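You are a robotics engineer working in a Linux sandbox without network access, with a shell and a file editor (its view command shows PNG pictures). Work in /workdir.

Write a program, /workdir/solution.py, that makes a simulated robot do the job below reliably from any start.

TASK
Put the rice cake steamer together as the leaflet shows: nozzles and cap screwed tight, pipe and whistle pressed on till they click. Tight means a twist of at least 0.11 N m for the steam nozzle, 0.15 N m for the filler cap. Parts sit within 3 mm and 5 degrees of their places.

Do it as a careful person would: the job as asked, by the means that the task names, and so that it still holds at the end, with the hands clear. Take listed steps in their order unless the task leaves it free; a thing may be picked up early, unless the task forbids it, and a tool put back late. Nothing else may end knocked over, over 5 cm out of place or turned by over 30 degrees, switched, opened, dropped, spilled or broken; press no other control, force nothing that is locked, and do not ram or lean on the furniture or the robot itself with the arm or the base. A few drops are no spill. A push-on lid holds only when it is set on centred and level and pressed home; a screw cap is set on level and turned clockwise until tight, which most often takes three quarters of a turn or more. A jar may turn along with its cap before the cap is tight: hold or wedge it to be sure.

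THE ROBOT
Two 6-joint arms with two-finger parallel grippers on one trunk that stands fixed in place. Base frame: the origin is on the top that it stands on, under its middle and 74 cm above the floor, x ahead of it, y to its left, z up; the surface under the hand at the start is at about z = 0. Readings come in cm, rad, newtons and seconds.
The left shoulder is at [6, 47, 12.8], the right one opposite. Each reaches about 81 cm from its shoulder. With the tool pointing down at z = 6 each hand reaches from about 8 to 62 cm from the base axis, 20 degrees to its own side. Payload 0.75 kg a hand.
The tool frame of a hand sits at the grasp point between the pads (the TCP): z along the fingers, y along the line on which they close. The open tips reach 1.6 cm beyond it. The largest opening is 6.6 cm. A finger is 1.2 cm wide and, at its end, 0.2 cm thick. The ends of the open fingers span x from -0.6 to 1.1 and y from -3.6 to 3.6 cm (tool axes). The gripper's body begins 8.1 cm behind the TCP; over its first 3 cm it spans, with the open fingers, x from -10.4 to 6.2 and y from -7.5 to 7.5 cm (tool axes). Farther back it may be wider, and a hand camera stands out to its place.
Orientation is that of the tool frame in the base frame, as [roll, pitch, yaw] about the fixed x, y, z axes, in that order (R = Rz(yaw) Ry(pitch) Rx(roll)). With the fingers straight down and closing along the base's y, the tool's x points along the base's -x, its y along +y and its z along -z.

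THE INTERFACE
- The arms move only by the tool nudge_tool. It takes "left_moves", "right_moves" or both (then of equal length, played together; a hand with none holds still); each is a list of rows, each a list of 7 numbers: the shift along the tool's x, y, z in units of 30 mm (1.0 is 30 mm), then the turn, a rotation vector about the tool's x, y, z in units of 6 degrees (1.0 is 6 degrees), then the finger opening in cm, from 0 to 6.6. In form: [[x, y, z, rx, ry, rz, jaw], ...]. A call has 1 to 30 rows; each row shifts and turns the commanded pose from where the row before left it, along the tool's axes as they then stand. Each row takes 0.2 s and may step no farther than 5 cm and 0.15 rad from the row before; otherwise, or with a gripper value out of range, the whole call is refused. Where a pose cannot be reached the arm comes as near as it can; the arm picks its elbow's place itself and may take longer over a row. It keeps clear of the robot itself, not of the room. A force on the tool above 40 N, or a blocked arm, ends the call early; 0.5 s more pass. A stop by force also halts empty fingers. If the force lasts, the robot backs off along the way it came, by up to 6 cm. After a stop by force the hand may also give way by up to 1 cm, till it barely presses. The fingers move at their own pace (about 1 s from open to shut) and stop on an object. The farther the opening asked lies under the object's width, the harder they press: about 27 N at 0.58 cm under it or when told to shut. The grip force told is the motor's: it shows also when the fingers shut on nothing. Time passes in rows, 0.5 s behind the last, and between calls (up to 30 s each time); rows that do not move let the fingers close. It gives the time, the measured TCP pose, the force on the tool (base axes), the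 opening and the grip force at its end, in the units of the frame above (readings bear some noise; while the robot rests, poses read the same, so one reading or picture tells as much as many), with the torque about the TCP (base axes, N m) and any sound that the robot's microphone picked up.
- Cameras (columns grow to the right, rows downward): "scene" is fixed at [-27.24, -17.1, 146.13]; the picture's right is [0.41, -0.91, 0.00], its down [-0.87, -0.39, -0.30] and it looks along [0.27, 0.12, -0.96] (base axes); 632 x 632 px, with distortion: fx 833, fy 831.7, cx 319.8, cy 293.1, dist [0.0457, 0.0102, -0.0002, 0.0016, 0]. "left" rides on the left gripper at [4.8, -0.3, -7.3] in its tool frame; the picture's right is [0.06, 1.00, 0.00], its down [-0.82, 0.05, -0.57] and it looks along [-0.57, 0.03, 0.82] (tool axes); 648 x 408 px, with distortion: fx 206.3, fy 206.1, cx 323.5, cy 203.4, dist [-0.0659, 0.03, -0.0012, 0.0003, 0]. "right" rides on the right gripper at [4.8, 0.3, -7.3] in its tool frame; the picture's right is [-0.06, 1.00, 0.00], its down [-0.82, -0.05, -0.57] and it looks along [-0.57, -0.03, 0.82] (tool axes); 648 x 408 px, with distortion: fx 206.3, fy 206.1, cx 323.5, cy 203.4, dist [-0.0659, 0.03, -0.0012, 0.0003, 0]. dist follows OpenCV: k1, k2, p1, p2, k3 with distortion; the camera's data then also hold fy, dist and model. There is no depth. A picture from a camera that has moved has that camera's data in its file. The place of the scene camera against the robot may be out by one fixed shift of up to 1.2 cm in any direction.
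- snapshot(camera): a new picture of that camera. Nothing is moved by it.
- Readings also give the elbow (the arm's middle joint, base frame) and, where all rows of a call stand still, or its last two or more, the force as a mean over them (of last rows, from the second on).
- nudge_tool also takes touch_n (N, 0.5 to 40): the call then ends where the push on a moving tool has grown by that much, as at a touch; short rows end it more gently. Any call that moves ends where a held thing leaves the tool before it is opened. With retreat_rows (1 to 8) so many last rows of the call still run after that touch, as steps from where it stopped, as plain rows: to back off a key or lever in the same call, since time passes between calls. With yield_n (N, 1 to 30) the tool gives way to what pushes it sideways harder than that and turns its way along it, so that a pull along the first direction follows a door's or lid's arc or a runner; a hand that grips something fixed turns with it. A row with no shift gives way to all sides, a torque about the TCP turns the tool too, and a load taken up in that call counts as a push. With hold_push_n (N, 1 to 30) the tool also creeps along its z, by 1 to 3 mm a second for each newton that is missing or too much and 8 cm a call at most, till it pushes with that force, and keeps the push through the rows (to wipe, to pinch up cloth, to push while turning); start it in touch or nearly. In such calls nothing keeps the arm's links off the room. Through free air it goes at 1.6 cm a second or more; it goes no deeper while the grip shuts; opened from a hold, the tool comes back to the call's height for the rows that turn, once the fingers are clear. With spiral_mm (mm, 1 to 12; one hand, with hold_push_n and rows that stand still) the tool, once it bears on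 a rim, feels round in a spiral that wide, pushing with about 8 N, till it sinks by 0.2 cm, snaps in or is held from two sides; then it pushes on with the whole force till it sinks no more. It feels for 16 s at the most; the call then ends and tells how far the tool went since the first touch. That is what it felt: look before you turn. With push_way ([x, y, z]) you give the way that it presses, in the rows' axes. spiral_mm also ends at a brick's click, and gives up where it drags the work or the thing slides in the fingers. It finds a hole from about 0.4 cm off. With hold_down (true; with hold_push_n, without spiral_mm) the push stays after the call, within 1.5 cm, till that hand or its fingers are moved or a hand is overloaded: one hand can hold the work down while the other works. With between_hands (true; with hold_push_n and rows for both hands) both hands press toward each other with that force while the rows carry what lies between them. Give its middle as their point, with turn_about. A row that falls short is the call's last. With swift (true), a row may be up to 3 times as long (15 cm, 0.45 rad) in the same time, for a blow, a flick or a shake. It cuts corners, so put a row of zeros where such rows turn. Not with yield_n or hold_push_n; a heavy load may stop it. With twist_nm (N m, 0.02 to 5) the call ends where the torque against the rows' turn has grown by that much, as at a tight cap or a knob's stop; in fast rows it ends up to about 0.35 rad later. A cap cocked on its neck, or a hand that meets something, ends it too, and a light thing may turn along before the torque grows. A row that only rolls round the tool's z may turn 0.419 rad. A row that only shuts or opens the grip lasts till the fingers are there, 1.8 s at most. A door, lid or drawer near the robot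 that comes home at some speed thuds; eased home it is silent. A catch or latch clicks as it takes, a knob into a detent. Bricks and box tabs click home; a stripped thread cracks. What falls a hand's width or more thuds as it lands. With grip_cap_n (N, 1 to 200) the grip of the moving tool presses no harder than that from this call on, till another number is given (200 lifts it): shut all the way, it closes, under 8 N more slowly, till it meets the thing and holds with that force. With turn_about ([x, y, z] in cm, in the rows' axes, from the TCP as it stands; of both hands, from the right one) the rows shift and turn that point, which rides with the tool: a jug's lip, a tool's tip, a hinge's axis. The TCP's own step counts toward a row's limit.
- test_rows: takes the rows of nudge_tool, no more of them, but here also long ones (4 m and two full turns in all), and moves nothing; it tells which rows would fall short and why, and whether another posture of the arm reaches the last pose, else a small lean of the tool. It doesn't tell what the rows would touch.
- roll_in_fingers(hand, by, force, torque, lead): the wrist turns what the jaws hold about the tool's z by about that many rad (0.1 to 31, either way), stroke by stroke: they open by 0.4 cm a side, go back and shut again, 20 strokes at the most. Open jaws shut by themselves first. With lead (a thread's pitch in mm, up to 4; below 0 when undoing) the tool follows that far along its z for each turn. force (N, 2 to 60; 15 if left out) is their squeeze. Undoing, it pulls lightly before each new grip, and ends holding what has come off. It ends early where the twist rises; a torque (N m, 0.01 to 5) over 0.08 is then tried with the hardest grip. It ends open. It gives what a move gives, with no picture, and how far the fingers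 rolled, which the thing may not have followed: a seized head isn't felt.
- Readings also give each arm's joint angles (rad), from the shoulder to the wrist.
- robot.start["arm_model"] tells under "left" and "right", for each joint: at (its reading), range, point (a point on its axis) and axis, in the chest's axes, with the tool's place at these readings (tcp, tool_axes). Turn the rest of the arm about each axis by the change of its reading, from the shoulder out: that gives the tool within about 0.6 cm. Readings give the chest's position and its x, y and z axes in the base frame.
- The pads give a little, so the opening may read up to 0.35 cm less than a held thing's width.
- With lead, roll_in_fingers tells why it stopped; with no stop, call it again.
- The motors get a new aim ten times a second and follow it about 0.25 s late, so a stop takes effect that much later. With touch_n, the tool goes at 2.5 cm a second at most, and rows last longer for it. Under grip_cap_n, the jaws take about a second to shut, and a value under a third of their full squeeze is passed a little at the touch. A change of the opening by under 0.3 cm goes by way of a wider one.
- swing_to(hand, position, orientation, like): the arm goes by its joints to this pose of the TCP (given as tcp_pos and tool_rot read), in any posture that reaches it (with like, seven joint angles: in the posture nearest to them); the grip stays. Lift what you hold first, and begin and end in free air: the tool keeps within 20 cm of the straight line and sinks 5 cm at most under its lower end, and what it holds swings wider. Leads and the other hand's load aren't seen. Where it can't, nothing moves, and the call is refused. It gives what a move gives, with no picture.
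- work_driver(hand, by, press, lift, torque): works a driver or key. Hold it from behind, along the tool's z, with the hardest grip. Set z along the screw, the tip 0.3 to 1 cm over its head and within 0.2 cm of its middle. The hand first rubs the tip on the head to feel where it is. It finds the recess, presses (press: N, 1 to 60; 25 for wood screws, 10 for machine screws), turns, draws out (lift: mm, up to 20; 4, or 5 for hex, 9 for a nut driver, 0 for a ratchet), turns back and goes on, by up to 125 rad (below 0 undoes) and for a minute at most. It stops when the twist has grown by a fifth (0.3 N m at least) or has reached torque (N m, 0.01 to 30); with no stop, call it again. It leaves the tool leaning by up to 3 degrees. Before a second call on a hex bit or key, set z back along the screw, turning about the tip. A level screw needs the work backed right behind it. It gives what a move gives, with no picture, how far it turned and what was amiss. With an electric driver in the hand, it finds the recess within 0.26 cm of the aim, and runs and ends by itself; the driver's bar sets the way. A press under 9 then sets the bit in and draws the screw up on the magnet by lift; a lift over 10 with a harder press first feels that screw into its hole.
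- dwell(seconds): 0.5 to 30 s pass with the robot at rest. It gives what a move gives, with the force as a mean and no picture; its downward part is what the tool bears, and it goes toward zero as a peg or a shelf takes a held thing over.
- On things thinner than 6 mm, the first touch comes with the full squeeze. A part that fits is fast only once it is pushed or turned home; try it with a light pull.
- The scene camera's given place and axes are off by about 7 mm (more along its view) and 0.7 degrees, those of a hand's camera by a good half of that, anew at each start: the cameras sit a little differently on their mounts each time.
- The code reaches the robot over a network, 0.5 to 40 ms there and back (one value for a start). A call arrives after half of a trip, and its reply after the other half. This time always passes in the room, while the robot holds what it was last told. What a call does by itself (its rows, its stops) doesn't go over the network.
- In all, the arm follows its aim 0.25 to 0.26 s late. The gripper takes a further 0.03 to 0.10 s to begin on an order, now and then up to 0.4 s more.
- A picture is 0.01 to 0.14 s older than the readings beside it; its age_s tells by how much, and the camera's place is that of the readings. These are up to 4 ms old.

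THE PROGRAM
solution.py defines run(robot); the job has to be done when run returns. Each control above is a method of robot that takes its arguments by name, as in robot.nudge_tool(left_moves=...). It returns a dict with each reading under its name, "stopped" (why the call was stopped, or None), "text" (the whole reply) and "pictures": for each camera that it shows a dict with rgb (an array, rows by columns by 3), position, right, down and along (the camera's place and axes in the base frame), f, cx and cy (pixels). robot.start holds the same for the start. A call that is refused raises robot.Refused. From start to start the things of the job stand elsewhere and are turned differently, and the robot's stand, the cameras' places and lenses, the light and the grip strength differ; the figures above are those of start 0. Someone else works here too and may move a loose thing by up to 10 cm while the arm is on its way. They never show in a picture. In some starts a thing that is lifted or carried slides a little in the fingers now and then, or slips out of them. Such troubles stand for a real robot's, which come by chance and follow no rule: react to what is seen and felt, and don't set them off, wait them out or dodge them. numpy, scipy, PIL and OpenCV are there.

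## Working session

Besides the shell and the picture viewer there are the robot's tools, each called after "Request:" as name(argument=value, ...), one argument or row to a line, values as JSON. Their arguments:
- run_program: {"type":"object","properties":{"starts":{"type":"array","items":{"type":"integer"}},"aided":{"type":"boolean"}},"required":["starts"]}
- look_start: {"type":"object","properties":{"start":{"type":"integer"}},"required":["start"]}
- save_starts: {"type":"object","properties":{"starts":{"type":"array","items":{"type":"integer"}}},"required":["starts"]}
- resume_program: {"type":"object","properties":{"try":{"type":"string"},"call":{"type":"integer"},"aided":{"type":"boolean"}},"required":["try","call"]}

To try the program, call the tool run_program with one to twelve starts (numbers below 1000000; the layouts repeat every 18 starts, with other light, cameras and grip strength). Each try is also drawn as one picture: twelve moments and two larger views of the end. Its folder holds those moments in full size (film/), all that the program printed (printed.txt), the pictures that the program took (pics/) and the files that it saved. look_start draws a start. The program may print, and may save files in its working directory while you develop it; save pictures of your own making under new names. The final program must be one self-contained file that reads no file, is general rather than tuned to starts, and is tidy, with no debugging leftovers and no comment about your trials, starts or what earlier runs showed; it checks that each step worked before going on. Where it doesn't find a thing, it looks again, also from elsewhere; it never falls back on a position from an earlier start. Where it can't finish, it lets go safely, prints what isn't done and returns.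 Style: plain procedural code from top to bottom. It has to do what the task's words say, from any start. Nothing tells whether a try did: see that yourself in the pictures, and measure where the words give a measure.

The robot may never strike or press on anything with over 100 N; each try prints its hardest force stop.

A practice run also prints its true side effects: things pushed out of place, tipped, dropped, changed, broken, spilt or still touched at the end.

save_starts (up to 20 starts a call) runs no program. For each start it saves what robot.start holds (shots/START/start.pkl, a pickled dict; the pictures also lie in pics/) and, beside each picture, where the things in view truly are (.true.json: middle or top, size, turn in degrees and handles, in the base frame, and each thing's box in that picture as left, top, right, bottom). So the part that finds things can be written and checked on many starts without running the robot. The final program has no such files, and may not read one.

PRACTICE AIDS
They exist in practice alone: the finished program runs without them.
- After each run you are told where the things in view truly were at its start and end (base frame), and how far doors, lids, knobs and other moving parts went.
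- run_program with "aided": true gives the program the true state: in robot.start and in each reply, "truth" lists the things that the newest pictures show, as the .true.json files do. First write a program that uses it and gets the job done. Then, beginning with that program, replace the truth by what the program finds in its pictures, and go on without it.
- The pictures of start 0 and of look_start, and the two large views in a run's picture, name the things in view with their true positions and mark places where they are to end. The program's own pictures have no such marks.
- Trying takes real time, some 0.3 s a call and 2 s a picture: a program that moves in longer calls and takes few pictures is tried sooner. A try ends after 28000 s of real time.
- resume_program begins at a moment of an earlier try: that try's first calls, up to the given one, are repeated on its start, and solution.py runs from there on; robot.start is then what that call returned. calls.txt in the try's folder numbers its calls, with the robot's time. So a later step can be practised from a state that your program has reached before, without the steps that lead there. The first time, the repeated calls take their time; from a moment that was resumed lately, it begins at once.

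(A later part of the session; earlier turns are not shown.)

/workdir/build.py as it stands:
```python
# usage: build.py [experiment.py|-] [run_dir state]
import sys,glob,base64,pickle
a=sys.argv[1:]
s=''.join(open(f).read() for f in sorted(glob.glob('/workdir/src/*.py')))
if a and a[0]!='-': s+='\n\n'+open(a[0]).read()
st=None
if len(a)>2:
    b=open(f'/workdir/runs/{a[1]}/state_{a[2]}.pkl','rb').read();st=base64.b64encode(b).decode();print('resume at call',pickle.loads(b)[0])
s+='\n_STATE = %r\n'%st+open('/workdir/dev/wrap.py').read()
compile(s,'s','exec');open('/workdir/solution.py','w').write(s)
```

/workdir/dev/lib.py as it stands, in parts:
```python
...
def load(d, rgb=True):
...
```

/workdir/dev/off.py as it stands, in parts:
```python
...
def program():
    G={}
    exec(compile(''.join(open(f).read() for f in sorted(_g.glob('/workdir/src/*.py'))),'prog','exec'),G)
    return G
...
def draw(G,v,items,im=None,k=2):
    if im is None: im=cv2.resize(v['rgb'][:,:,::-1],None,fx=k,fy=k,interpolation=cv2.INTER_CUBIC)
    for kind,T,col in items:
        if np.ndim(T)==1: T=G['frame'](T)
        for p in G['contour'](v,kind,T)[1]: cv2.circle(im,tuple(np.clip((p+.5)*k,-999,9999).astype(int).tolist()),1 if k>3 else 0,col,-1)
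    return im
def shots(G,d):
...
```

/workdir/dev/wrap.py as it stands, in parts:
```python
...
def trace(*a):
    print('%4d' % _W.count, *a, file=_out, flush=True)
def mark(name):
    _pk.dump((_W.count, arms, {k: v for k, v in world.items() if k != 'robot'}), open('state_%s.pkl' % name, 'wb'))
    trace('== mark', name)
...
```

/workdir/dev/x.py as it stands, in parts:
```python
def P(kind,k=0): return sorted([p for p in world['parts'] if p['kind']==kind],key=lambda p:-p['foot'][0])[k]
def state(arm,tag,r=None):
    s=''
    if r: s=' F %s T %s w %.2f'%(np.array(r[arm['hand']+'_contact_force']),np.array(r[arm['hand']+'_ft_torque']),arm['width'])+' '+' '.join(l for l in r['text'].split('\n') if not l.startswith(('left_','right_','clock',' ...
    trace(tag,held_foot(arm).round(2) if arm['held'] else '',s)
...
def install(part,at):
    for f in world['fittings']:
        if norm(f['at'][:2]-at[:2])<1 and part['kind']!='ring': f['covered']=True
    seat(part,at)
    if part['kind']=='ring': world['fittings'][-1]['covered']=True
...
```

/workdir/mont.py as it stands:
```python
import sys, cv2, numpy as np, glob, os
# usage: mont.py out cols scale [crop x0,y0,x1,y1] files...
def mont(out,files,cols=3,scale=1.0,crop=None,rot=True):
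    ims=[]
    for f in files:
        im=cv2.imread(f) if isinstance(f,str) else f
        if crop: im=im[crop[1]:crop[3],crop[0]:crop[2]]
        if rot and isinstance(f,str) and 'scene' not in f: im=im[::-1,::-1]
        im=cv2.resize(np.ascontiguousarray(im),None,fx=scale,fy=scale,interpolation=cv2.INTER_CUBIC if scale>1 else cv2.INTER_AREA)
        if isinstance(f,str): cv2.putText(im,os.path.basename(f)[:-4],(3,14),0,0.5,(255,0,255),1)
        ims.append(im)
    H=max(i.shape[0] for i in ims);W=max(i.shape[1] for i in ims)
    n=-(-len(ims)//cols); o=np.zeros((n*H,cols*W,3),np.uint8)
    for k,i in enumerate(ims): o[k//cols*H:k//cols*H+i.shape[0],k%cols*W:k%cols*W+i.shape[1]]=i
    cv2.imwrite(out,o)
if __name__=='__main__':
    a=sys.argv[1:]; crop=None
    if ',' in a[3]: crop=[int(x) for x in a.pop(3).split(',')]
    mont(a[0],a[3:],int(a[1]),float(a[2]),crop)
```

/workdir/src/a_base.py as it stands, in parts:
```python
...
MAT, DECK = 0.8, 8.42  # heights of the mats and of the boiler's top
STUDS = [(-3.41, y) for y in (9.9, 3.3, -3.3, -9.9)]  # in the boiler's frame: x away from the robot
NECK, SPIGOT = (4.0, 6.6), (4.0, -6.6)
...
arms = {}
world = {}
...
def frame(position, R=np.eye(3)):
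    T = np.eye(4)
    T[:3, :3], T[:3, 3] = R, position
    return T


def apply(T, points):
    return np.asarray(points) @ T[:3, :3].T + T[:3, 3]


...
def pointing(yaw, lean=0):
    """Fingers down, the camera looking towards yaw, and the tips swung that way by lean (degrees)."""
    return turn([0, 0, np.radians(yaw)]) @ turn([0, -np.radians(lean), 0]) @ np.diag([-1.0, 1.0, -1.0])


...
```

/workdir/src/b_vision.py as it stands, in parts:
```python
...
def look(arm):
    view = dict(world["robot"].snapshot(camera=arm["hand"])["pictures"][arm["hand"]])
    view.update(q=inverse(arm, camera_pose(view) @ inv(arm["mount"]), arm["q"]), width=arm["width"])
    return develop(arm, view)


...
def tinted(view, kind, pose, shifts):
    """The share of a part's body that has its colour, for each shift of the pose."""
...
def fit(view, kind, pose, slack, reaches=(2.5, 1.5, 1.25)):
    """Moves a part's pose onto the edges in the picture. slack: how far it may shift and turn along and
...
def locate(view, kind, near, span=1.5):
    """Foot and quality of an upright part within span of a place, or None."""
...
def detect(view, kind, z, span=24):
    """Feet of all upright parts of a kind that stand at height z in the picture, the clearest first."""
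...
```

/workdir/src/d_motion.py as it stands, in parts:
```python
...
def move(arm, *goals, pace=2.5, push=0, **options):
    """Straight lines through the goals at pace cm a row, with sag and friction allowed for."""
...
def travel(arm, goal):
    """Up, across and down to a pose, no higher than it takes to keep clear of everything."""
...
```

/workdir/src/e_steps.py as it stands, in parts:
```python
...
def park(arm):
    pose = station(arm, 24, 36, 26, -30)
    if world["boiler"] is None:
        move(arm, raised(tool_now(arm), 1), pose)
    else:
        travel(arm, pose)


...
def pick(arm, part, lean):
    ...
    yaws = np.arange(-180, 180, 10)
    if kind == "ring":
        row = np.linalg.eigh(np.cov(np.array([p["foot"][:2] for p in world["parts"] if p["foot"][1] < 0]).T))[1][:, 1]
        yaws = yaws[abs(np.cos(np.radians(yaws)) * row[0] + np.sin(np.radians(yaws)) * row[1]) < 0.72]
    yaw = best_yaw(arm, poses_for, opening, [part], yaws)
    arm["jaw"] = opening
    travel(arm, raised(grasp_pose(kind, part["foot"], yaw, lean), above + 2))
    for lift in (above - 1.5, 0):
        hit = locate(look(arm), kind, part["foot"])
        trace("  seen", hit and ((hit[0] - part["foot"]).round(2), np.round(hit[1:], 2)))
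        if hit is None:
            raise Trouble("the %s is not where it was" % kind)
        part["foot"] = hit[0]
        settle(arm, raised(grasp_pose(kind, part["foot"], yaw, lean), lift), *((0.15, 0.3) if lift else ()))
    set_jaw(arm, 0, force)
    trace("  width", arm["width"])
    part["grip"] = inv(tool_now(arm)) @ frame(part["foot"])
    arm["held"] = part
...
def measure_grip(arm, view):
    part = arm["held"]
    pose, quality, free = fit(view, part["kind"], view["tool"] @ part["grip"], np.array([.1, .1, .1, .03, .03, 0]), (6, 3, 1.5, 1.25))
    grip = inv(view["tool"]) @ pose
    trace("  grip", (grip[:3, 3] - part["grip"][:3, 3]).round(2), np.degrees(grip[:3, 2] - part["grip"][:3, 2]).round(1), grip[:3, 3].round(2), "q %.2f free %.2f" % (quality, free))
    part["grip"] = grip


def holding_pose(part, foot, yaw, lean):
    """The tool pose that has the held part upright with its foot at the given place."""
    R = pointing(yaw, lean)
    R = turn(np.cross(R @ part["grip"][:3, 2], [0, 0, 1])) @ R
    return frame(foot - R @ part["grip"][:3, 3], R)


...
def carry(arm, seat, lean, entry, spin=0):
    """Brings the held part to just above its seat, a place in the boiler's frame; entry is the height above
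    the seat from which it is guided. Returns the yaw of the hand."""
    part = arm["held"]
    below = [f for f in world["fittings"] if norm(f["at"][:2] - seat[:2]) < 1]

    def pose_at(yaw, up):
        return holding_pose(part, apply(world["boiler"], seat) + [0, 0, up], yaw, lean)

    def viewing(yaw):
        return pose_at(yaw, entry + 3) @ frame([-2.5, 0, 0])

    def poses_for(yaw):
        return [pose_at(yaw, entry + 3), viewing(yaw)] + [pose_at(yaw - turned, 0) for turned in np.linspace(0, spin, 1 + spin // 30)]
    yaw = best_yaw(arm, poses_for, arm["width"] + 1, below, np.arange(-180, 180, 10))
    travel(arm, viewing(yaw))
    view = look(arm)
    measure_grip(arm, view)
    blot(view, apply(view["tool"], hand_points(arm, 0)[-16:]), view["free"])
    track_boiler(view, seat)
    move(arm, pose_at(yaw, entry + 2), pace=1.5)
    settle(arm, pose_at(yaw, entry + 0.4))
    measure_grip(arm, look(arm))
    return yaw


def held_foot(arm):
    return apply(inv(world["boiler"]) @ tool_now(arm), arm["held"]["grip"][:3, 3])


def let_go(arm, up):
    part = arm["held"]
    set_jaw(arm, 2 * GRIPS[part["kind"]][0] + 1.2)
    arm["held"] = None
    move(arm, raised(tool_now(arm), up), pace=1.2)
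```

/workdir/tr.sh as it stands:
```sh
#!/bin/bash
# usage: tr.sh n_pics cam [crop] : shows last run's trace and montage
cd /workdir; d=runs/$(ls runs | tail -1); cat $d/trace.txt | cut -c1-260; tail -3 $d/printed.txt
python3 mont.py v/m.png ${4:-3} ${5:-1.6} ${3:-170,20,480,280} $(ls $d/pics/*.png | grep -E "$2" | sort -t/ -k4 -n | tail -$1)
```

View /workdir/v/m.png

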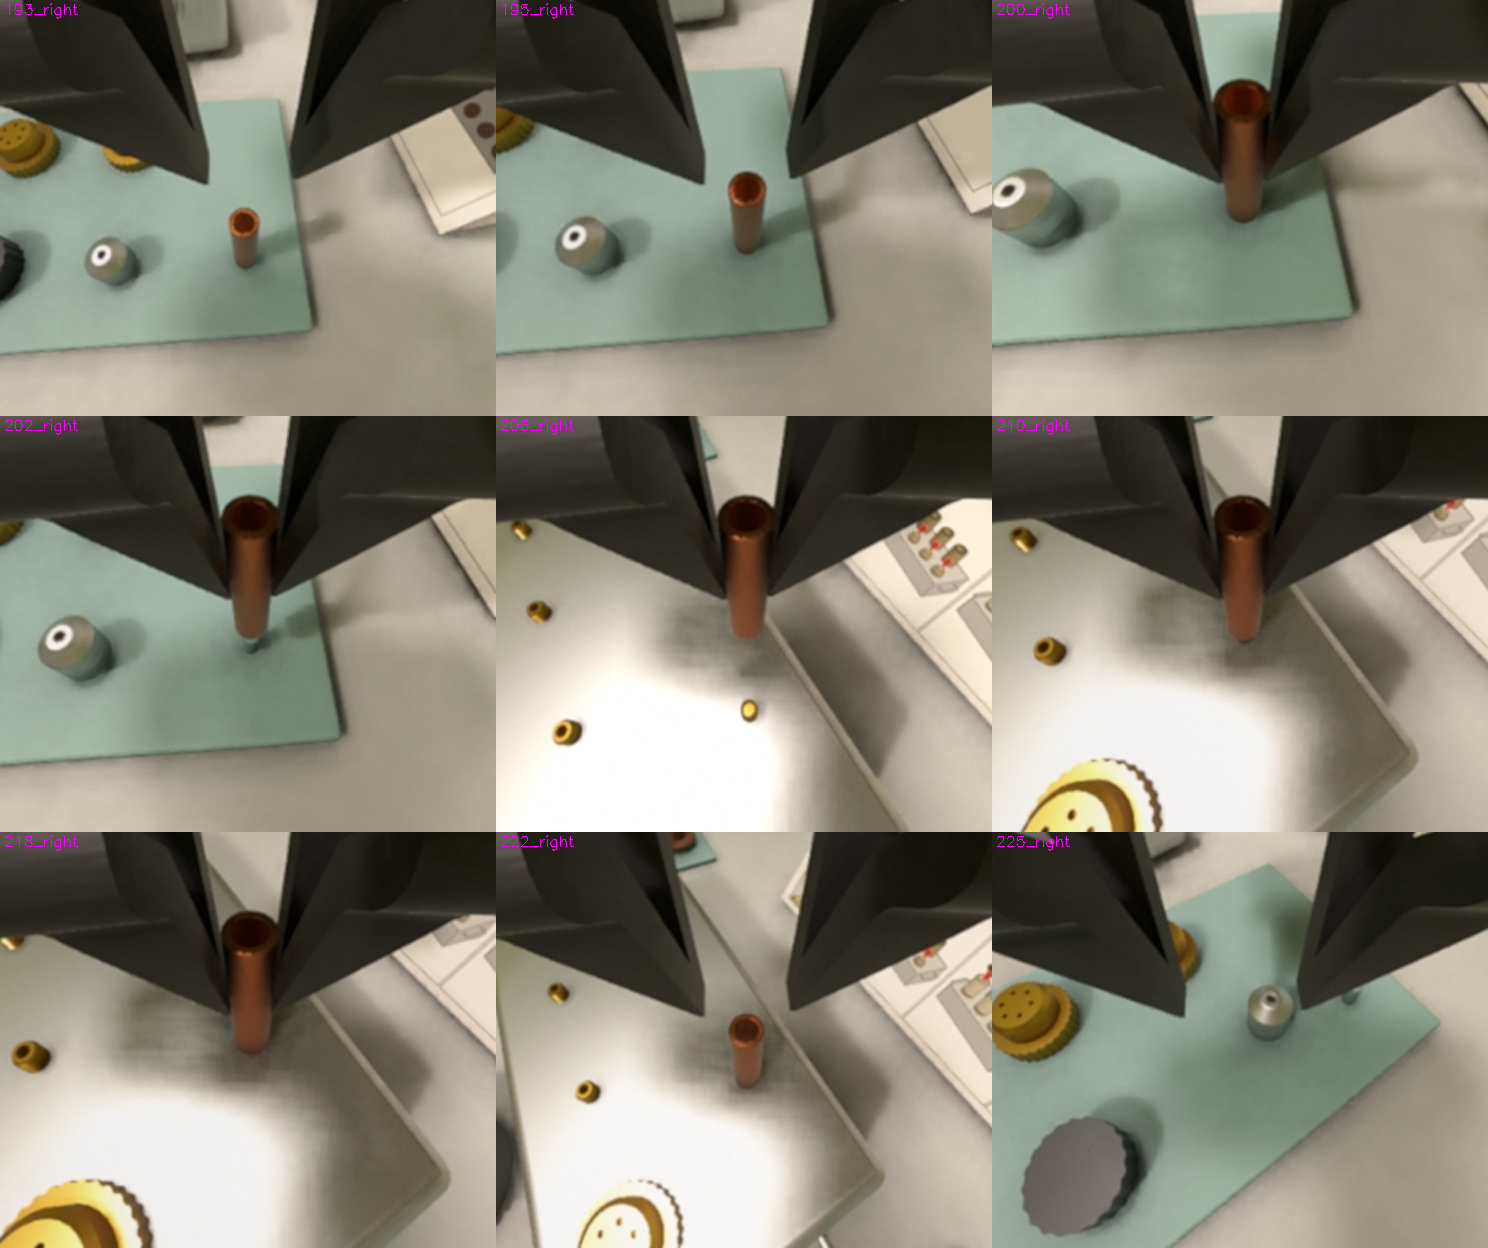

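```bash
cd /workdir; cat >> dev/x3.py <<'EOF'
def press(arm,part,at,entry,lean,steps):
    pick(arm,part,lean)
    yaw=carry(arm,at,lean,entry);world['yaw']=yaw;mark(part['kind']+'hover')
    goal=lambda z:holding_pose(part,apply(world['boiler'],np.r_[at[:2],z]),yaw,lean)
    for z,push in steps:
        r=move(arm,goal(at[2]+z),pace=.3,push=push);state(arm,(z,push),r)
    measure_grip(arm,look(arm));state(arm,'end');mark(part['kind']+'down')
    at=np.r_[at[:2],held_foot(arm)[2]]
    install(part,at);let_go(arm,6);look(arm);world['fittings'][-1]['covered']=False;mark(part['kind']+'on')
    return at
EOF
cat dev/x3.py - > dev/x.py <<'EOF'
def experiment(robot):
    arm=arms['right'];w=P('whistle')
    travel(arm,frame(w['foot']+[0,0,13],pointing(70)));v=look(arm)
    hits=detect(v,'whistle',MAT);trace(w['foot'],[(h[0],np.round(h[1:],2)) for h in hits[:4]]);w['foot']=hits[0][0]
    world['fittings'][-1]['at'][2]=DECK
    press(arm,w,np.r_[SPIGOT,DECK+5.5],1.0,0,((1,0),(.6,0),(.3,0),(0,0),(-.3,0),(-.5,3),(-.5,8),(-.5,14)))
    park(arm);arm=arms['left']
    at=press(arm,P('mould'),np.r_[STUDS[3],DECK+1.15],1.45,25,((1.4,0),(1,0),(.6,0),(.3,0),(0,0),(-.2,2)))
    press(arm,P('lid'),at+[0,0,6.2],.8,30,((.8,0),(.5,0),(.2,0),(0,0),(-.2,2)))
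EOF
python3 build.py dev/x.py 020_start3 pipeon
```

```text
resume at call 187
```

Request:
resume_program(
  try="020_start3",
  call=187,
  aided=true,
)

```text
start 3: the program ran to its end; ended at 308 s after 5 calls; force stops 0; side effects: none; picture: runs/021_start3/film.png
truly, at the start (base frame, cm): boiler middle [16.7, 2.5, 5.1], turned -84.0 degrees; bamboo mould middle [26.2, 34.8, 4.3], turned 89.0 degrees; mould lid middle [26.1, 26.8, 2.4], turned 89.0 degrees; bamboo mould middle [18.8, 34.9, 4.3], turned 89.0 degrees; mould lid middle [18.7, 26.9, 2.4], turned 89.0 degrees; bamboo mould middle [11.4, 35.0, 4.3], turned 89.0 degrees; mould lid middle [11.3, 27.0, 2.4], turned 89.0 degrees; bamboo mould middle [4.8, 33.0, 4.3], turned 73.0 degrees; mould lid middle [3.9, 27.2, 2.4], turned 89.0 degrees; sealing ring middle [3.7, -28.5, 1.9], turned 90.0 degrees; steam nozzle middle [25.9, -20.5, 2.1], turned 90.0 degrees; steam nozzle middle [18.5, -20.5, 2.1], turned 90.0 degrees; steam nozzle middle [11.1, -20.5, 2.1], turned 90.0 degrees; steam nozzle middle [3.7, -20.5, 2.1], turned 90.0 degrees; filler cap middle [11.1, -28.5, 1.8], turned 90.0 degrees; whistle pipe middle [25.9, -28.5, 4.1], turned 90.0 degrees
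truly, at the end (base frame, cm): boiler middle [16.6, 2.5, 5.1], turned -84.0 degrees; bamboo mould middle [26.2, 34.8, 4.3], turned 89.0 degrees; mould lid middle [26.1, 26.8, 2.4], turned 89.0 degrees; bamboo mould middle [18.8, 34.9, 4.3], turned 89.0 degrees; mould lid middle [18.7, 26.9, 2.4], turned 89.0 degrees; bamboo mould middle [11.4, 35.0, 4.3], turned 89.0 degrees; mould lid middle [11.3, 27.0, 2.4], turned 89.0 degrees; bamboo mould middle [4.8, 33.0, 4.3], turned 73.0 degrees; mould lid middle [3.9, 27.2, 2.4], turned 89.0 degrees; sealing ring middle [3.7, -28.5, 1.9], turned 90.0 degrees; steam nozzle middle [14.2, -7.7, 9.7], turned 65.0 degrees; steam nozzle middle [18.5, -20.5, 2.1], turned 90.0 degrees; steam nozzle middle [11.1, -20.5, 2.1], turned 90.0 degrees; steam nozzle middle [3.7, -20.5, 2.1], turned 90.0 degrees; filler cap middle [11.1, -28.5, 1.8], turned 90.0 degrees; whistle pipe middle [21.3, -3.7, 11.7], turned 70.0 degrees
CRASH
```

```bash
cd /workdir; ./tr.sh 2 'right' 0,0,648,408 2 1.3 | grep -v settle | head -12; cat > t30.py <<'EOF'
from dev.off import *
G=program();globals().update({k:v for k,v in G.items() if k[0]!='_'})
for n,arm,v in shots(G,'021_start3'):
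    print(n,[(h[0],np.round(h[1:],2)) for h in detect(v,'whistle',MAT)[:5]])
    im=draw(G,v,[('whistle',h[0],(0,255,0)) for h in detect(v,'whistle',MAT)[:5]],k=2);cv2.imwrite('v/a.png',im);break
EOF
python3 t30.py
```

```text
 187 travel [ 19.7 -28.2  13.8] room 2.0 0 0
 189 [ 19.73 -28.18   0.8 ] [(array([ 19.72, -28.19,   0.8 ]), array([0.65, 1.  , 0.94])), (array([ 13.51, -28.64,   0.8 ]), array([0.33, 1.  , 0.88])), (array([  5.28, -28.51,   0.8 ]), array([0.31, 1.  , 0.5 ])), (array([ 12.64, -33.4 ,   0.8 ]), array([0.31
 189 pick whistle [ 19.7 -28.2   0.8] lean 0
 190   yaw 60 room 3.0
 190 travel [ 19.9 -27.9  10. ] room 5.0 0 0
 192   seen None
 192 CRASH Traceback (most recent call last):
  File "solution.py", line 888, in run
    _run(_W)
    ~~~~^^^^
  File "solution.py", line 848, in experiment
    press(arm,w,np.r_[SPIGOT,DECK+5.5],1.0,0,((1,0),(.6,0),(.3,0),(0,0),(-.3,0),(-.5,3),(-.5,8),(-.5,14)))
189 [(array([ 19.72, -28.19,   0.8 ]), array([0.65, 1.  , 0.94])), (array([ 13.51, -28.64,   0.8 ]), array([0.33, 1.  , 0.88])), (array([  5.28, -28.51,   0.8 ]), array([0.31, 1.  , 0.5 ])), (array([ 12.64, -33.4 ,   0.8 ]), array([0.31, 0.67, 1.  ]))]
```

View /workdir/v/a.png

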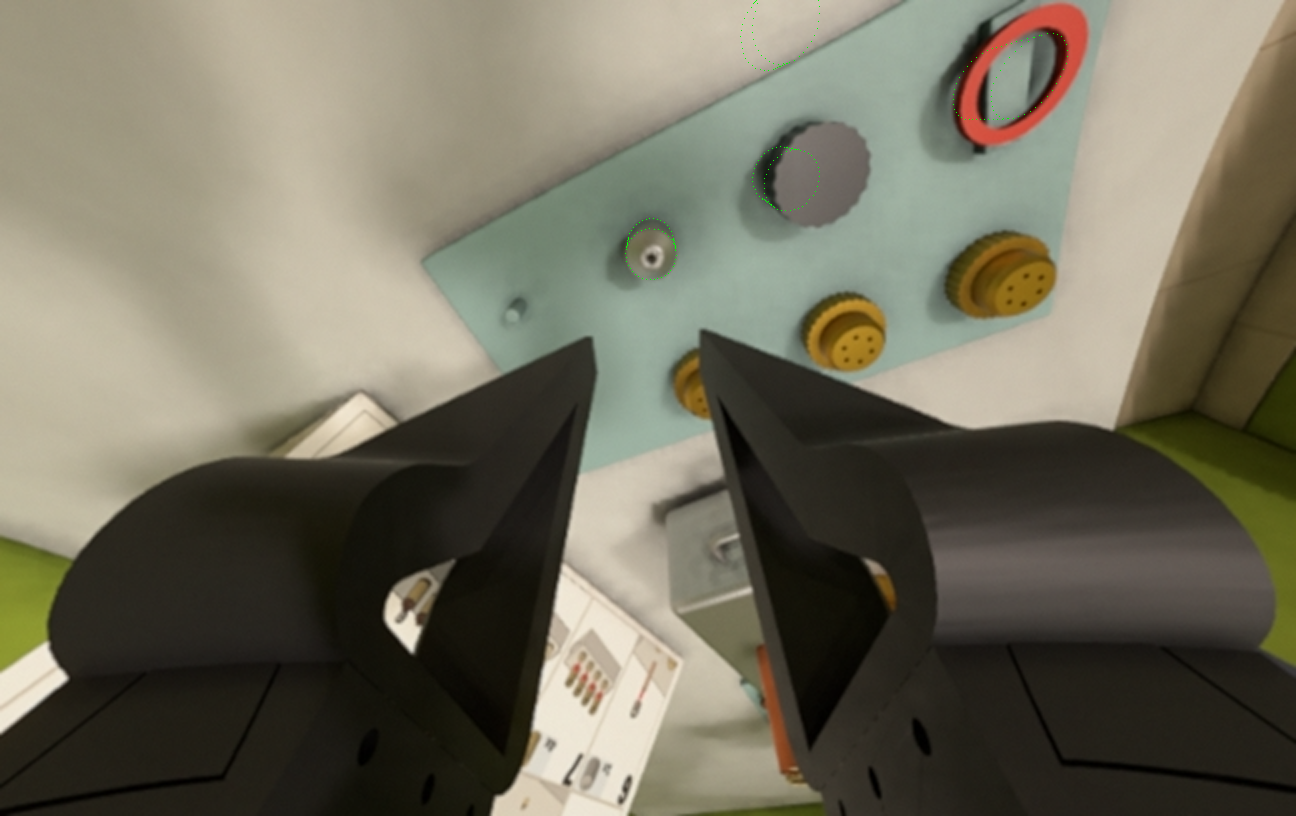

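```bash
cd /workdir; cat > t30.py <<'EOF'
from dev.off import *
G=program();globals().update({k:v for k,v in G.items() if k[0]!='_'})
for d in ('020_start3','021_start3'):
  for n,arm,v in shots(G,d):
    if n<187: continue
    w=[p for p in world['parts'] if p['kind']=='whistle'][0]
    print(n,v['tool'][:3,3],'aim',arm['aim'][:3,3],'read',arm['read'][:3,3],'bias',np.degrees(arm['bias']),'miss',np.degrees(arm['miss']),fit(v,'whistle',frame(w['foot']),np.array([1,1,0,0,0,0]))[1:],tinted(v,'whistle',frame(w['foot']),np.zeros((1,3))))
im=draw(G,v,[('whistle',w['foot'],(0,255,0))],k=2);im[cv2.resize(v['free'],None,fx=2,fy=2)==0]//=2;cv2.imwrite('v/a.png',im[100:600,300:1000])
log,sh=load('021_start3',False)
for e in log[1:]: print(e['call'],[l for l in e['r']['text'].split('\n') if not l.startswith(('left','right_','chest','clock'))])
EOF
python3 t30.py
```

```text
187 [22.23 -2.96 19.04] aim [20.65 -2.58 20.68] read [20.71 -2.56 19.01] bias [ 0.12 -0.13 -0.05 -0.14 -0.04  0.26] miss [-0.   -0.   -0.22  0.    0.22 -0.39] (0, 0) [0.]
190 [ 20.02 -27.81  10.16] aim [ 18.38 -27.31  10.52] read [ 18.38 -27.5   10.18] bias [ 0.12 -0.13 -0.05 -0.14 -0.04  0.26] miss [0.02 0.02 0.21 0.29 0.05 0.01] (np.float64(0.1294708363824604), np.float64(1.0)) [0.21]
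189 [ 19.81 -28.13  13.91] aim [ 18.17 -27.65  14.27] read [ 18.15 -27.79  13.95] bias [ 0.12 -0.13 -0.05 -0.14 -0.04  0.26] miss [0.1  0.12 0.16 0.05 0.06 0.01] (np.float64(0.6480632064313306), np.float64(1.0)) [0.94]
192 [ 19.89 -27.87  10.21] aim [ 18.37 -27.33  10.52] read [ 18.26 -27.54  10.22] bias [ 0.12 -0.13 -0.05 -0.14 -0.04  0.26] miss [ 0.08  0.18  0.17 -0.04 -0.14  0.05] (np.float64(0.11948848830813266), np.float64(1.0)) [0.22]
nudge_tool ["right joints allow a turn about the tool's z of: [3.142, -2.793]"]
snapshot ['taken']
test_rows ['every row is in reach']
nudge_tool ["right joints allow a turn about the tool's z of: [2.967, -2.967]"]
snapshot ['taken']
```

View /workdir/v/a.png

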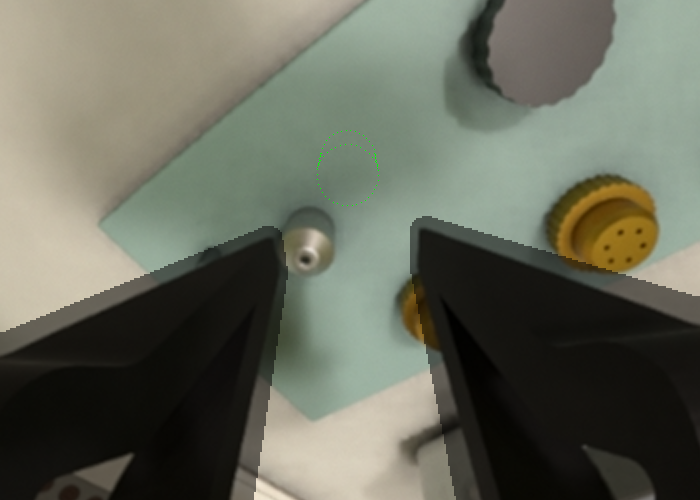

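```bash
cd /workdir; python3 - <<'EOF'
s=open('src/e_steps.py').read()
s=s.replace('''        hit = locate(look(arm), kind, part["foot"])
''','''        view = look(arm)
        hit = locate(view, kind, part["foot"]) or locate(view, kind, part["foot"], 4)
''')
open('src/e_steps.py','w').write(s)
s=open('dev/x.py').read()
a=s.index("    travel(arm,frame(w['foot']");b=s.index("    world['fittings'][-1]['at'][2]=DECK")
open('dev/x.py','w').write(s[:a]+s[b:])
EOF
python3 build.py dev/x.py 020_start3 pipeon
```

```text
resume at call 187
```

Request:
resume_program(
  try="020_start3",
  call=187,
  aided=true,
)

```text
start 3: the program ran to its end; ended at 403 s after 83 calls; force stops 0; side effects: none; picture: runs/022_start3/film.png
truly, at the start (base frame, cm): boiler middle [16.7, 2.5, 5.1], turned -84.0 degrees; bamboo mould middle [26.2, 34.8, 4.3], turned 89.0 degrees; mould lid middle [26.1, 26.8, 2.4], turned 89.0 degrees; bamboo mould middle [18.8, 34.9, 4.3], turned 89.0 degrees; mould lid middle [18.7, 26.9, 2.4], turned 89.0 degrees; bamboo mould middle [11.4, 35.0, 4.3], turned 89.0 degrees; mould lid middle [11.3, 27.0, 2.4], turned 89.0 degrees; bamboo mould middle [4.8, 33.0, 4.3], turned 73.0 degrees; mould lid middle [3.9, 27.2, 2.4], turned 89.0 degrees; sealing ring middle [3.7, -28.5, 1.9], turned 90.0 degrees; steam nozzle middle [25.9, -20.5, 2.1], turned 90.0 degrees; steam nozzle middle [18.5, -20.5, 2.1], turned 90.0 degrees; steam nozzle middle [11.1, -20.5, 2.1], turned 90.0 degrees; steam nozzle middle [3.7, -20.5, 2.1], turned 90.0 degrees; filler cap middle [11.1, -28.5, 1.8], turned 90.0 degrees; whistle pipe middle [25.9, -28.5, 4.1], turned 90.0 degrees
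truly, at the end (base frame, cm): boiler middle [16.6, 2.5, 5.1], turned -84.0 degrees; bamboo mould middle [14.3, -7.8, 13.1], turned -3.0 degrees; mould lid middle [14.3, -7.8, 17.4], turned 29.0 degrees; bamboo mould middle [18.8, 34.9, 4.3], turned 89.0 degrees; mould lid middle [18.7, 26.9, 2.4], turned 89.0 degrees; bamboo mould middle [11.4, 35.0, 4.3], turned 89.0 degrees; mould lid middle [11.3, 27.0, 2.4], turned 89.0 degrees; bamboo mould middle [4.8, 33.0, 4.3], turned 73.0 degrees; mould lid middle [3.9, 27.2, 2.4], turned 89.0 degrees; sealing ring middle [3.7, -28.5, 1.9], turned 90.0 degrees; steam nozzle middle [14.2, -7.7, 9.7], turned 65.0 degrees; steam nozzle middle [18.5, -20.5, 2.1], turned 90.0 degrees; steam nozzle middle [11.1, -20.5, 2.1], turned 90.0 degrees; steam nozzle middle [3.7, -20.5, 2.1], turned 90.0 degrees; filler cap middle [11.1, -28.5, 1.8], turned 90.0 degrees; whistle pipe middle [21.3, -3.7, 11.7], turned 70.0 degrees
```

```bash
cd /workdir; ls runs | tail -2; ./tr.sh 12 'right|left' 170,20,480,280 4 1.25 | grep -v settle | cut -c1-170
```

```text
021_start3
022_start3
 187 pick whistle [ 19.7 -28.2   0.8] lean 0
 188   yaw 60 room 3.0
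 188 travel [ 19.9 -27.9  10. ] room 3.2 2 0
 190   seen (array([2.64, 1.41, 0.  ]), array([0.66, 1.  , 0.87]))
 192   seen (array([3.33, 1.8 , 0.  ]), array([0.61, 0.61, 0.85]))
 194   width 2.11
 195   grip [-0.05 -0.06 -0.02] [-0.7 -0.4  0. ] [ 0.31 -0.05  2.02] q 0.60 free 0.43
 197   grip [-0.01 -0.    0.03] [-0.  -0.3  0. ] [ 0.3  -0.05  2.04] q 0.57 free 0.44
 198   yaw 70 room 4.2
 198 travel [23.  -0.6 20. ] room 2.0 0 2
 200   grip [-0.01  0.01  0.02] [-0.1 -0.2  0. ] [ 0.29 -0.04  2.06] q 0.66 free 0.44
 200      stud [0.01 0.   0.  ] [0.74 1.   0.9 ]
 200      stud [-0. -0.  0.] [0.79 1.   0.51]
 200      pipe [ 0.01 -0.01  0.  ] [0.65 1.   0.64]
 203   grip [ 0.01 -0.   -0.  ] [-0.2 -0.1  0. ] [ 0.3  -0.04  2.06] q 0.68 free 0.44
 203 == mark whistlehover
 204 (1, 0) [ 3.95 -6.56 14.93]  F [-1.8 -3.7 -2.9] T [ 0.19 -0.04 -0.02] w 2.11 
 205 (0.6, 0) [ 4.   -6.48 14.83]  F [1.3 5.7 6.2] T [-0.22  0.02 -0.01] w 2.11 
 206 (0.3, 0) [ 4.   -6.49 14.38]  F [4.1 6.5 2.5] T [-0.2   0.06 -0.01] w 2.11 
 207 (0, 0) [ 4.03 -6.53 13.91]  F [ 2.8  0.5 -1.2] T [ 0.16 -0.02  0.03] w 2.11 
 208 (-0.3, 0) [ 4.03 -6.5  13.89]  F [0.6 0.2 1.5] T [ 0.25 -0.03  0.02] w 2.11 
 209 (-0.5, 3) [ 4.08 -6.51 13.78]  F [ 3.1  6.6 17.7] T [-0.28  0.16 -0.02] w 2.11 heard: snap
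 210 (-0.5, 8) [ 4.07 -6.53 13.76]  F [ 2.   5.3 16.7] T [0.07 0.06 0.01] w 2.11 
 211 (-0.5, 14) [ 4.06 -6.55 13.74]  F [ 2.1  1.1 15.8] T [ 0.04 -0.09  0.04] w 2.11 
 212   grip [ 0.   -0.   -0.05] [-1.3 -0.4  0. ] [ 0.3  -0.04  2.01] q 0.58 free 0.44
 212 end [ 4.06 -6.55 13.79] 
 212 == mark whistledown
 215 == mark whistleon
 215 travel [ 24. -36.  26.] room 3.1 0 0
 216 pick mould [26.5 35.2  0.8] lean 25
 217   yaw 10 room 2.1
 217 travel [26.2 35.1 14.4] room 4.8 0 0
 219   seen (array([-0.06, -0.01,  0.  ]), array([0.7 , 1.  , 0.84]))
 221   seen (array([0.03, 0.01, 0.  ]), array([0.68, 1.  , 0.85]))
 223   width 3.96
 224   grip [-0.02 -0.2   0.04] [-0.   0.2  0. ] [ 2.39 -0.06  6.01] q 0.67 free 0.78
 226   grip [ 0. -0.  0.] [-0.  0.  0.] [ 2.39 -0.06  6.01] q 0.69 free 0.78
 227   yaw -80 room 2.2
 227 travel [15.5 -9.2 21.5] room 1.9 4 2
 229   grip [ 0.01 -0.01 -0.01] [ 0.1  0.1 -0. ] [ 2.39 -0.07  6.01] q 0.72 free 0.78
 229      nozzle [0.06 0.02 0.  ] [0.64 0.67 0.86]
 233   grip [ 0.01  0.01 -0.01] [-0.  -0.1  0. ] [ 2.4  -0.06  6.  ] q 0.70 free 0.78
 233 == mark mouldhover
 234 (1.4, 0) [-3.39 -9.95 11.03]  F [-0.9 -2.7  0.6] T [ 0.19 -0.01  0.03] w 3.96 
 235 (1, 0) [-3.46 -9.93 10.59]  F [ 0.7 -6.6  1.8] T [0.23 0.   0.  ] w 3.96 
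 236 (0.6, 0) [-3.39 -9.91 10.06]  F [-1.2  2.3 -3.6] T [-0.26  0.05  0.01] w 3.96 
 237 (0.3, 0) [-3.39 -9.9   9.89]  F [ 0.9 -5.   0.8] T [0.25 0.13 0.  ] w 3.96 
 238 (0, 0) [-3.41 -9.93  9.69]  F [-1.1  0.  -0.9] T [0.03 0.   0.02] w 3.96 
 239 (-0.2, 2) [-3.47 -9.98  9.63]  F [ 0.9 -5.9  8.4] T [ 0.24 -0.01 -0.05] w 3.92 
 240   grip [ 0.01 -0.   -0.04] [-0.   0.1  0. ] [ 2.41 -0.07  5.96] q 0.68 free 0.78
 240 end [-3.48 -9.95  9.66] 
 240 == mark moulddown
 243 == mark mouldon
 243 pick lid [26.5 27.2  0.8] lean 30
 244   yaw -20 room 1.5
 244 travel [26.  27.4 10.4] room 2.3 0 0
 246   seen (array([0.03, 0.01, 0.  ]), array([0.62, 1.  , 0.56]))
 248   seen (array([-0.03, -0.01,  0.  ]), array([0.55, 1.  , 0.54]))
 251   width 1.61
 252   grip [-0.06 -0.15  0.07] [ 0.3  0.3 -0.2] [ 1.23 -0.04  3.13] q 0.51 free 0.74
 254   grip [-0.02  0.    0.02] [ 0.1 -0.  -0.1] [ 1.21 -0.03  3.15] q 0.60 free 0.74
 255   yaw -80 room 4.2
 255 travel [15.5 -9.  24.2] room 3.0 6 2
 257   grip [-0.   -0.   -0.02] [ 0.3 -0.1 -0.2] [ 1.21 -0.04  3.12] q 0.59 free 0.72
 257      mould [ 0.02 -0.09  0.  ] [0.78 0.64 0.46]
 261   grip [ 0.02 -0.01 -0.  ] [ 0.1  0.2 -0.1] [ 1.23 -0.04  3.12] q 0.47 free 0.72
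 261 == mark lidhover
 262 (0.8, 0) [-3.48 -9.88 16.59]  F [ 0.1 -2.9  0.2] T [ 0.08 -0.01  0.  ] w 1.61 
 263 (0.5, 0) [-3.33 -9.88 16.33]  F [ 0.   1.7 -2.8] T [-0.22  0.02  0.03] w 1.61 
 264 (0.2, 0) [-3.37 -9.85 16.08]  F [ 1.1 -3.3  0.5] T [0.06 0.04 0.02] w 1.61 
 265 (0, 0) [-3.4  -9.88 15.95]  F [ 1.  -3.9 -0.1] T [ 0.19  0.07 -0.03] w 1.61 
 266 (-0.2, 2) [-3.4  -9.91 15.68]  F [ 0.4 -0.8 10.4] T [ 0.09  0.01 -0.03] w 1.62 
 267   grip [-0.05 -0.02 -0.1 ] [-0.3  0.3  0.2] [ 1.18 -0.06  3.02] q 0.52 free 0.72
 267 end [-3.42 -9.9  15.79] 
 267 == mark liddown
 270 == mark lidon
```

View /workdir/v/m.png

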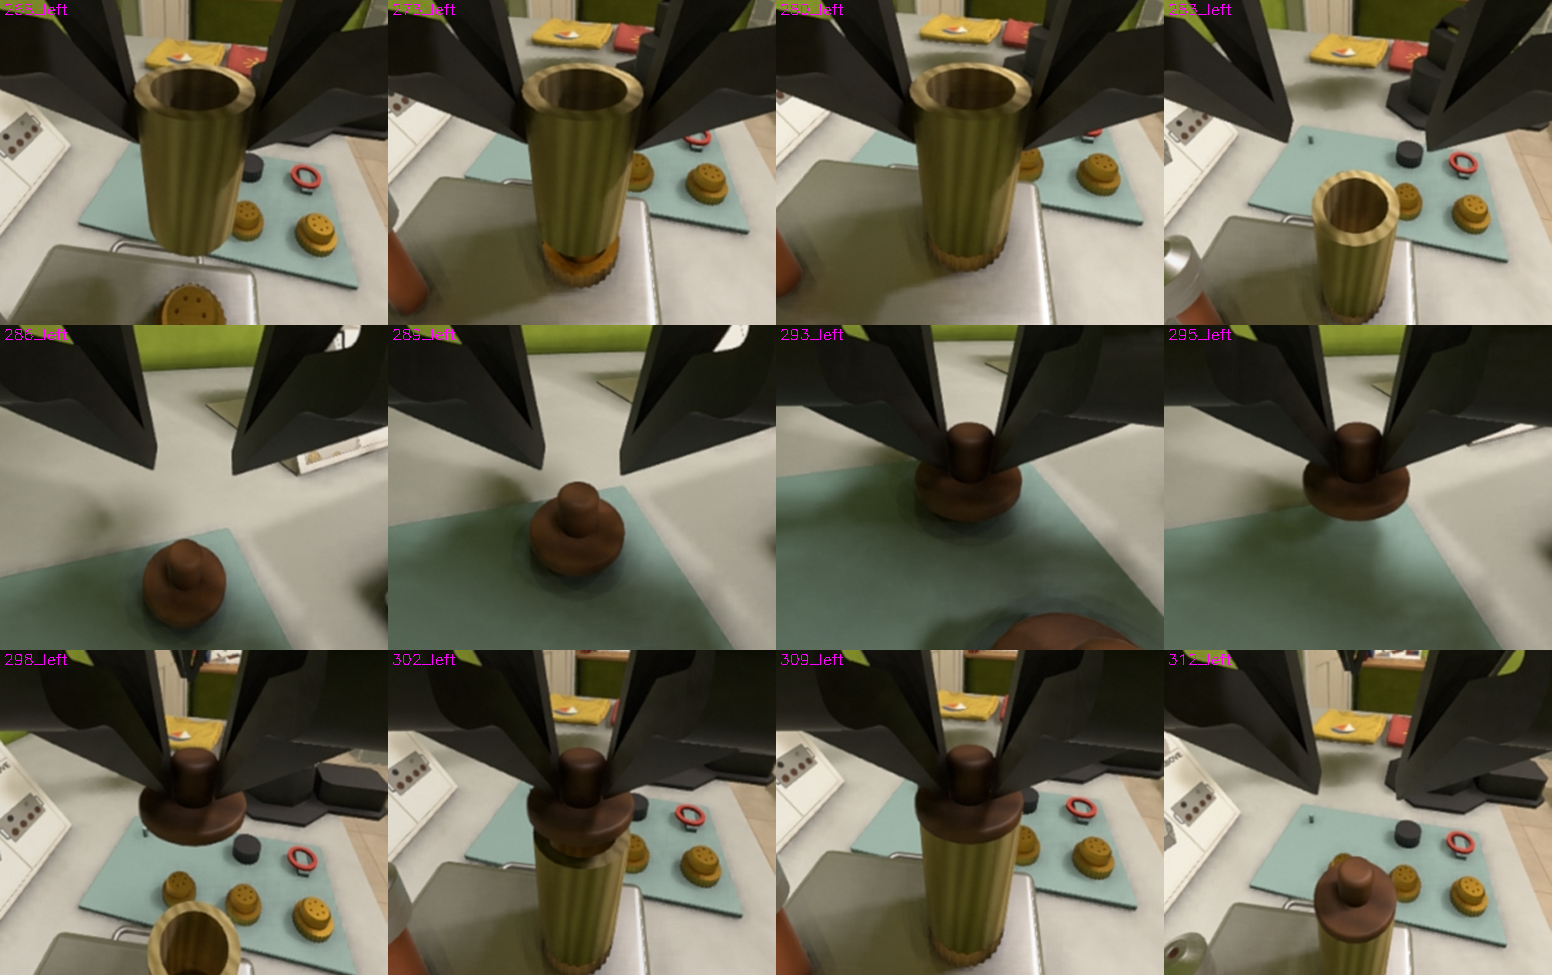

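```bash
cd /workdir
for d in runs/007_* runs/013_start3 runs/018_start3 runs/022_start3; do echo $d $(stat -c '%y' $d/pics/$(ls -t $d/pics | tail -1) | cut -c12-19) $(stat -c '%y' $d/pics/$(ls -t $d/pics | head -1) | cut -c12-19) $(stat -c '%y' $d/film.png | cut -c12-19) $(wc -l < $d/calls.txt); done; python3 - <<'EOF'
from dev.lib import *
log,sh=load('022_start3',False)
for e in log:
    if 'heard' in e['r']['text']: print({k:v for k,v in e['r'].items() if not k.startswith(('left','right','chest')) and k not in('text','truth')});break
EOF
```

```text
runs/007_start11 00:00:00 00:00:00 00:00:00 50
runs/007_start13 00:00:00 00:00:00 00:00:00 50
runs/007_start15 00:00:00 00:00:00 00:00:00 50
runs/007_start2 00:00:00 00:00:00 00:00:00 50
runs/007_start3 00:00:00 00:00:00 00:00:00 50
runs/007_start4 00:00:00 00:00:00 00:00:00 50
runs/007_start6 00:00:00 00:00:00 00:00:00 50
runs/007_start8 00:00:00 00:00:00 00:00:00 50
runs/013_start3 00:00:00 00:00:00 00:00:00 117
runs/018_start3 00:00:00 00:00:00 00:00:00 123
runs/022_start3 00:00:00 00:00:00 00:00:00 270
{'stopped': None, 'clock': 328.3, 'heard': 'snap', 'pictures': {}}
```

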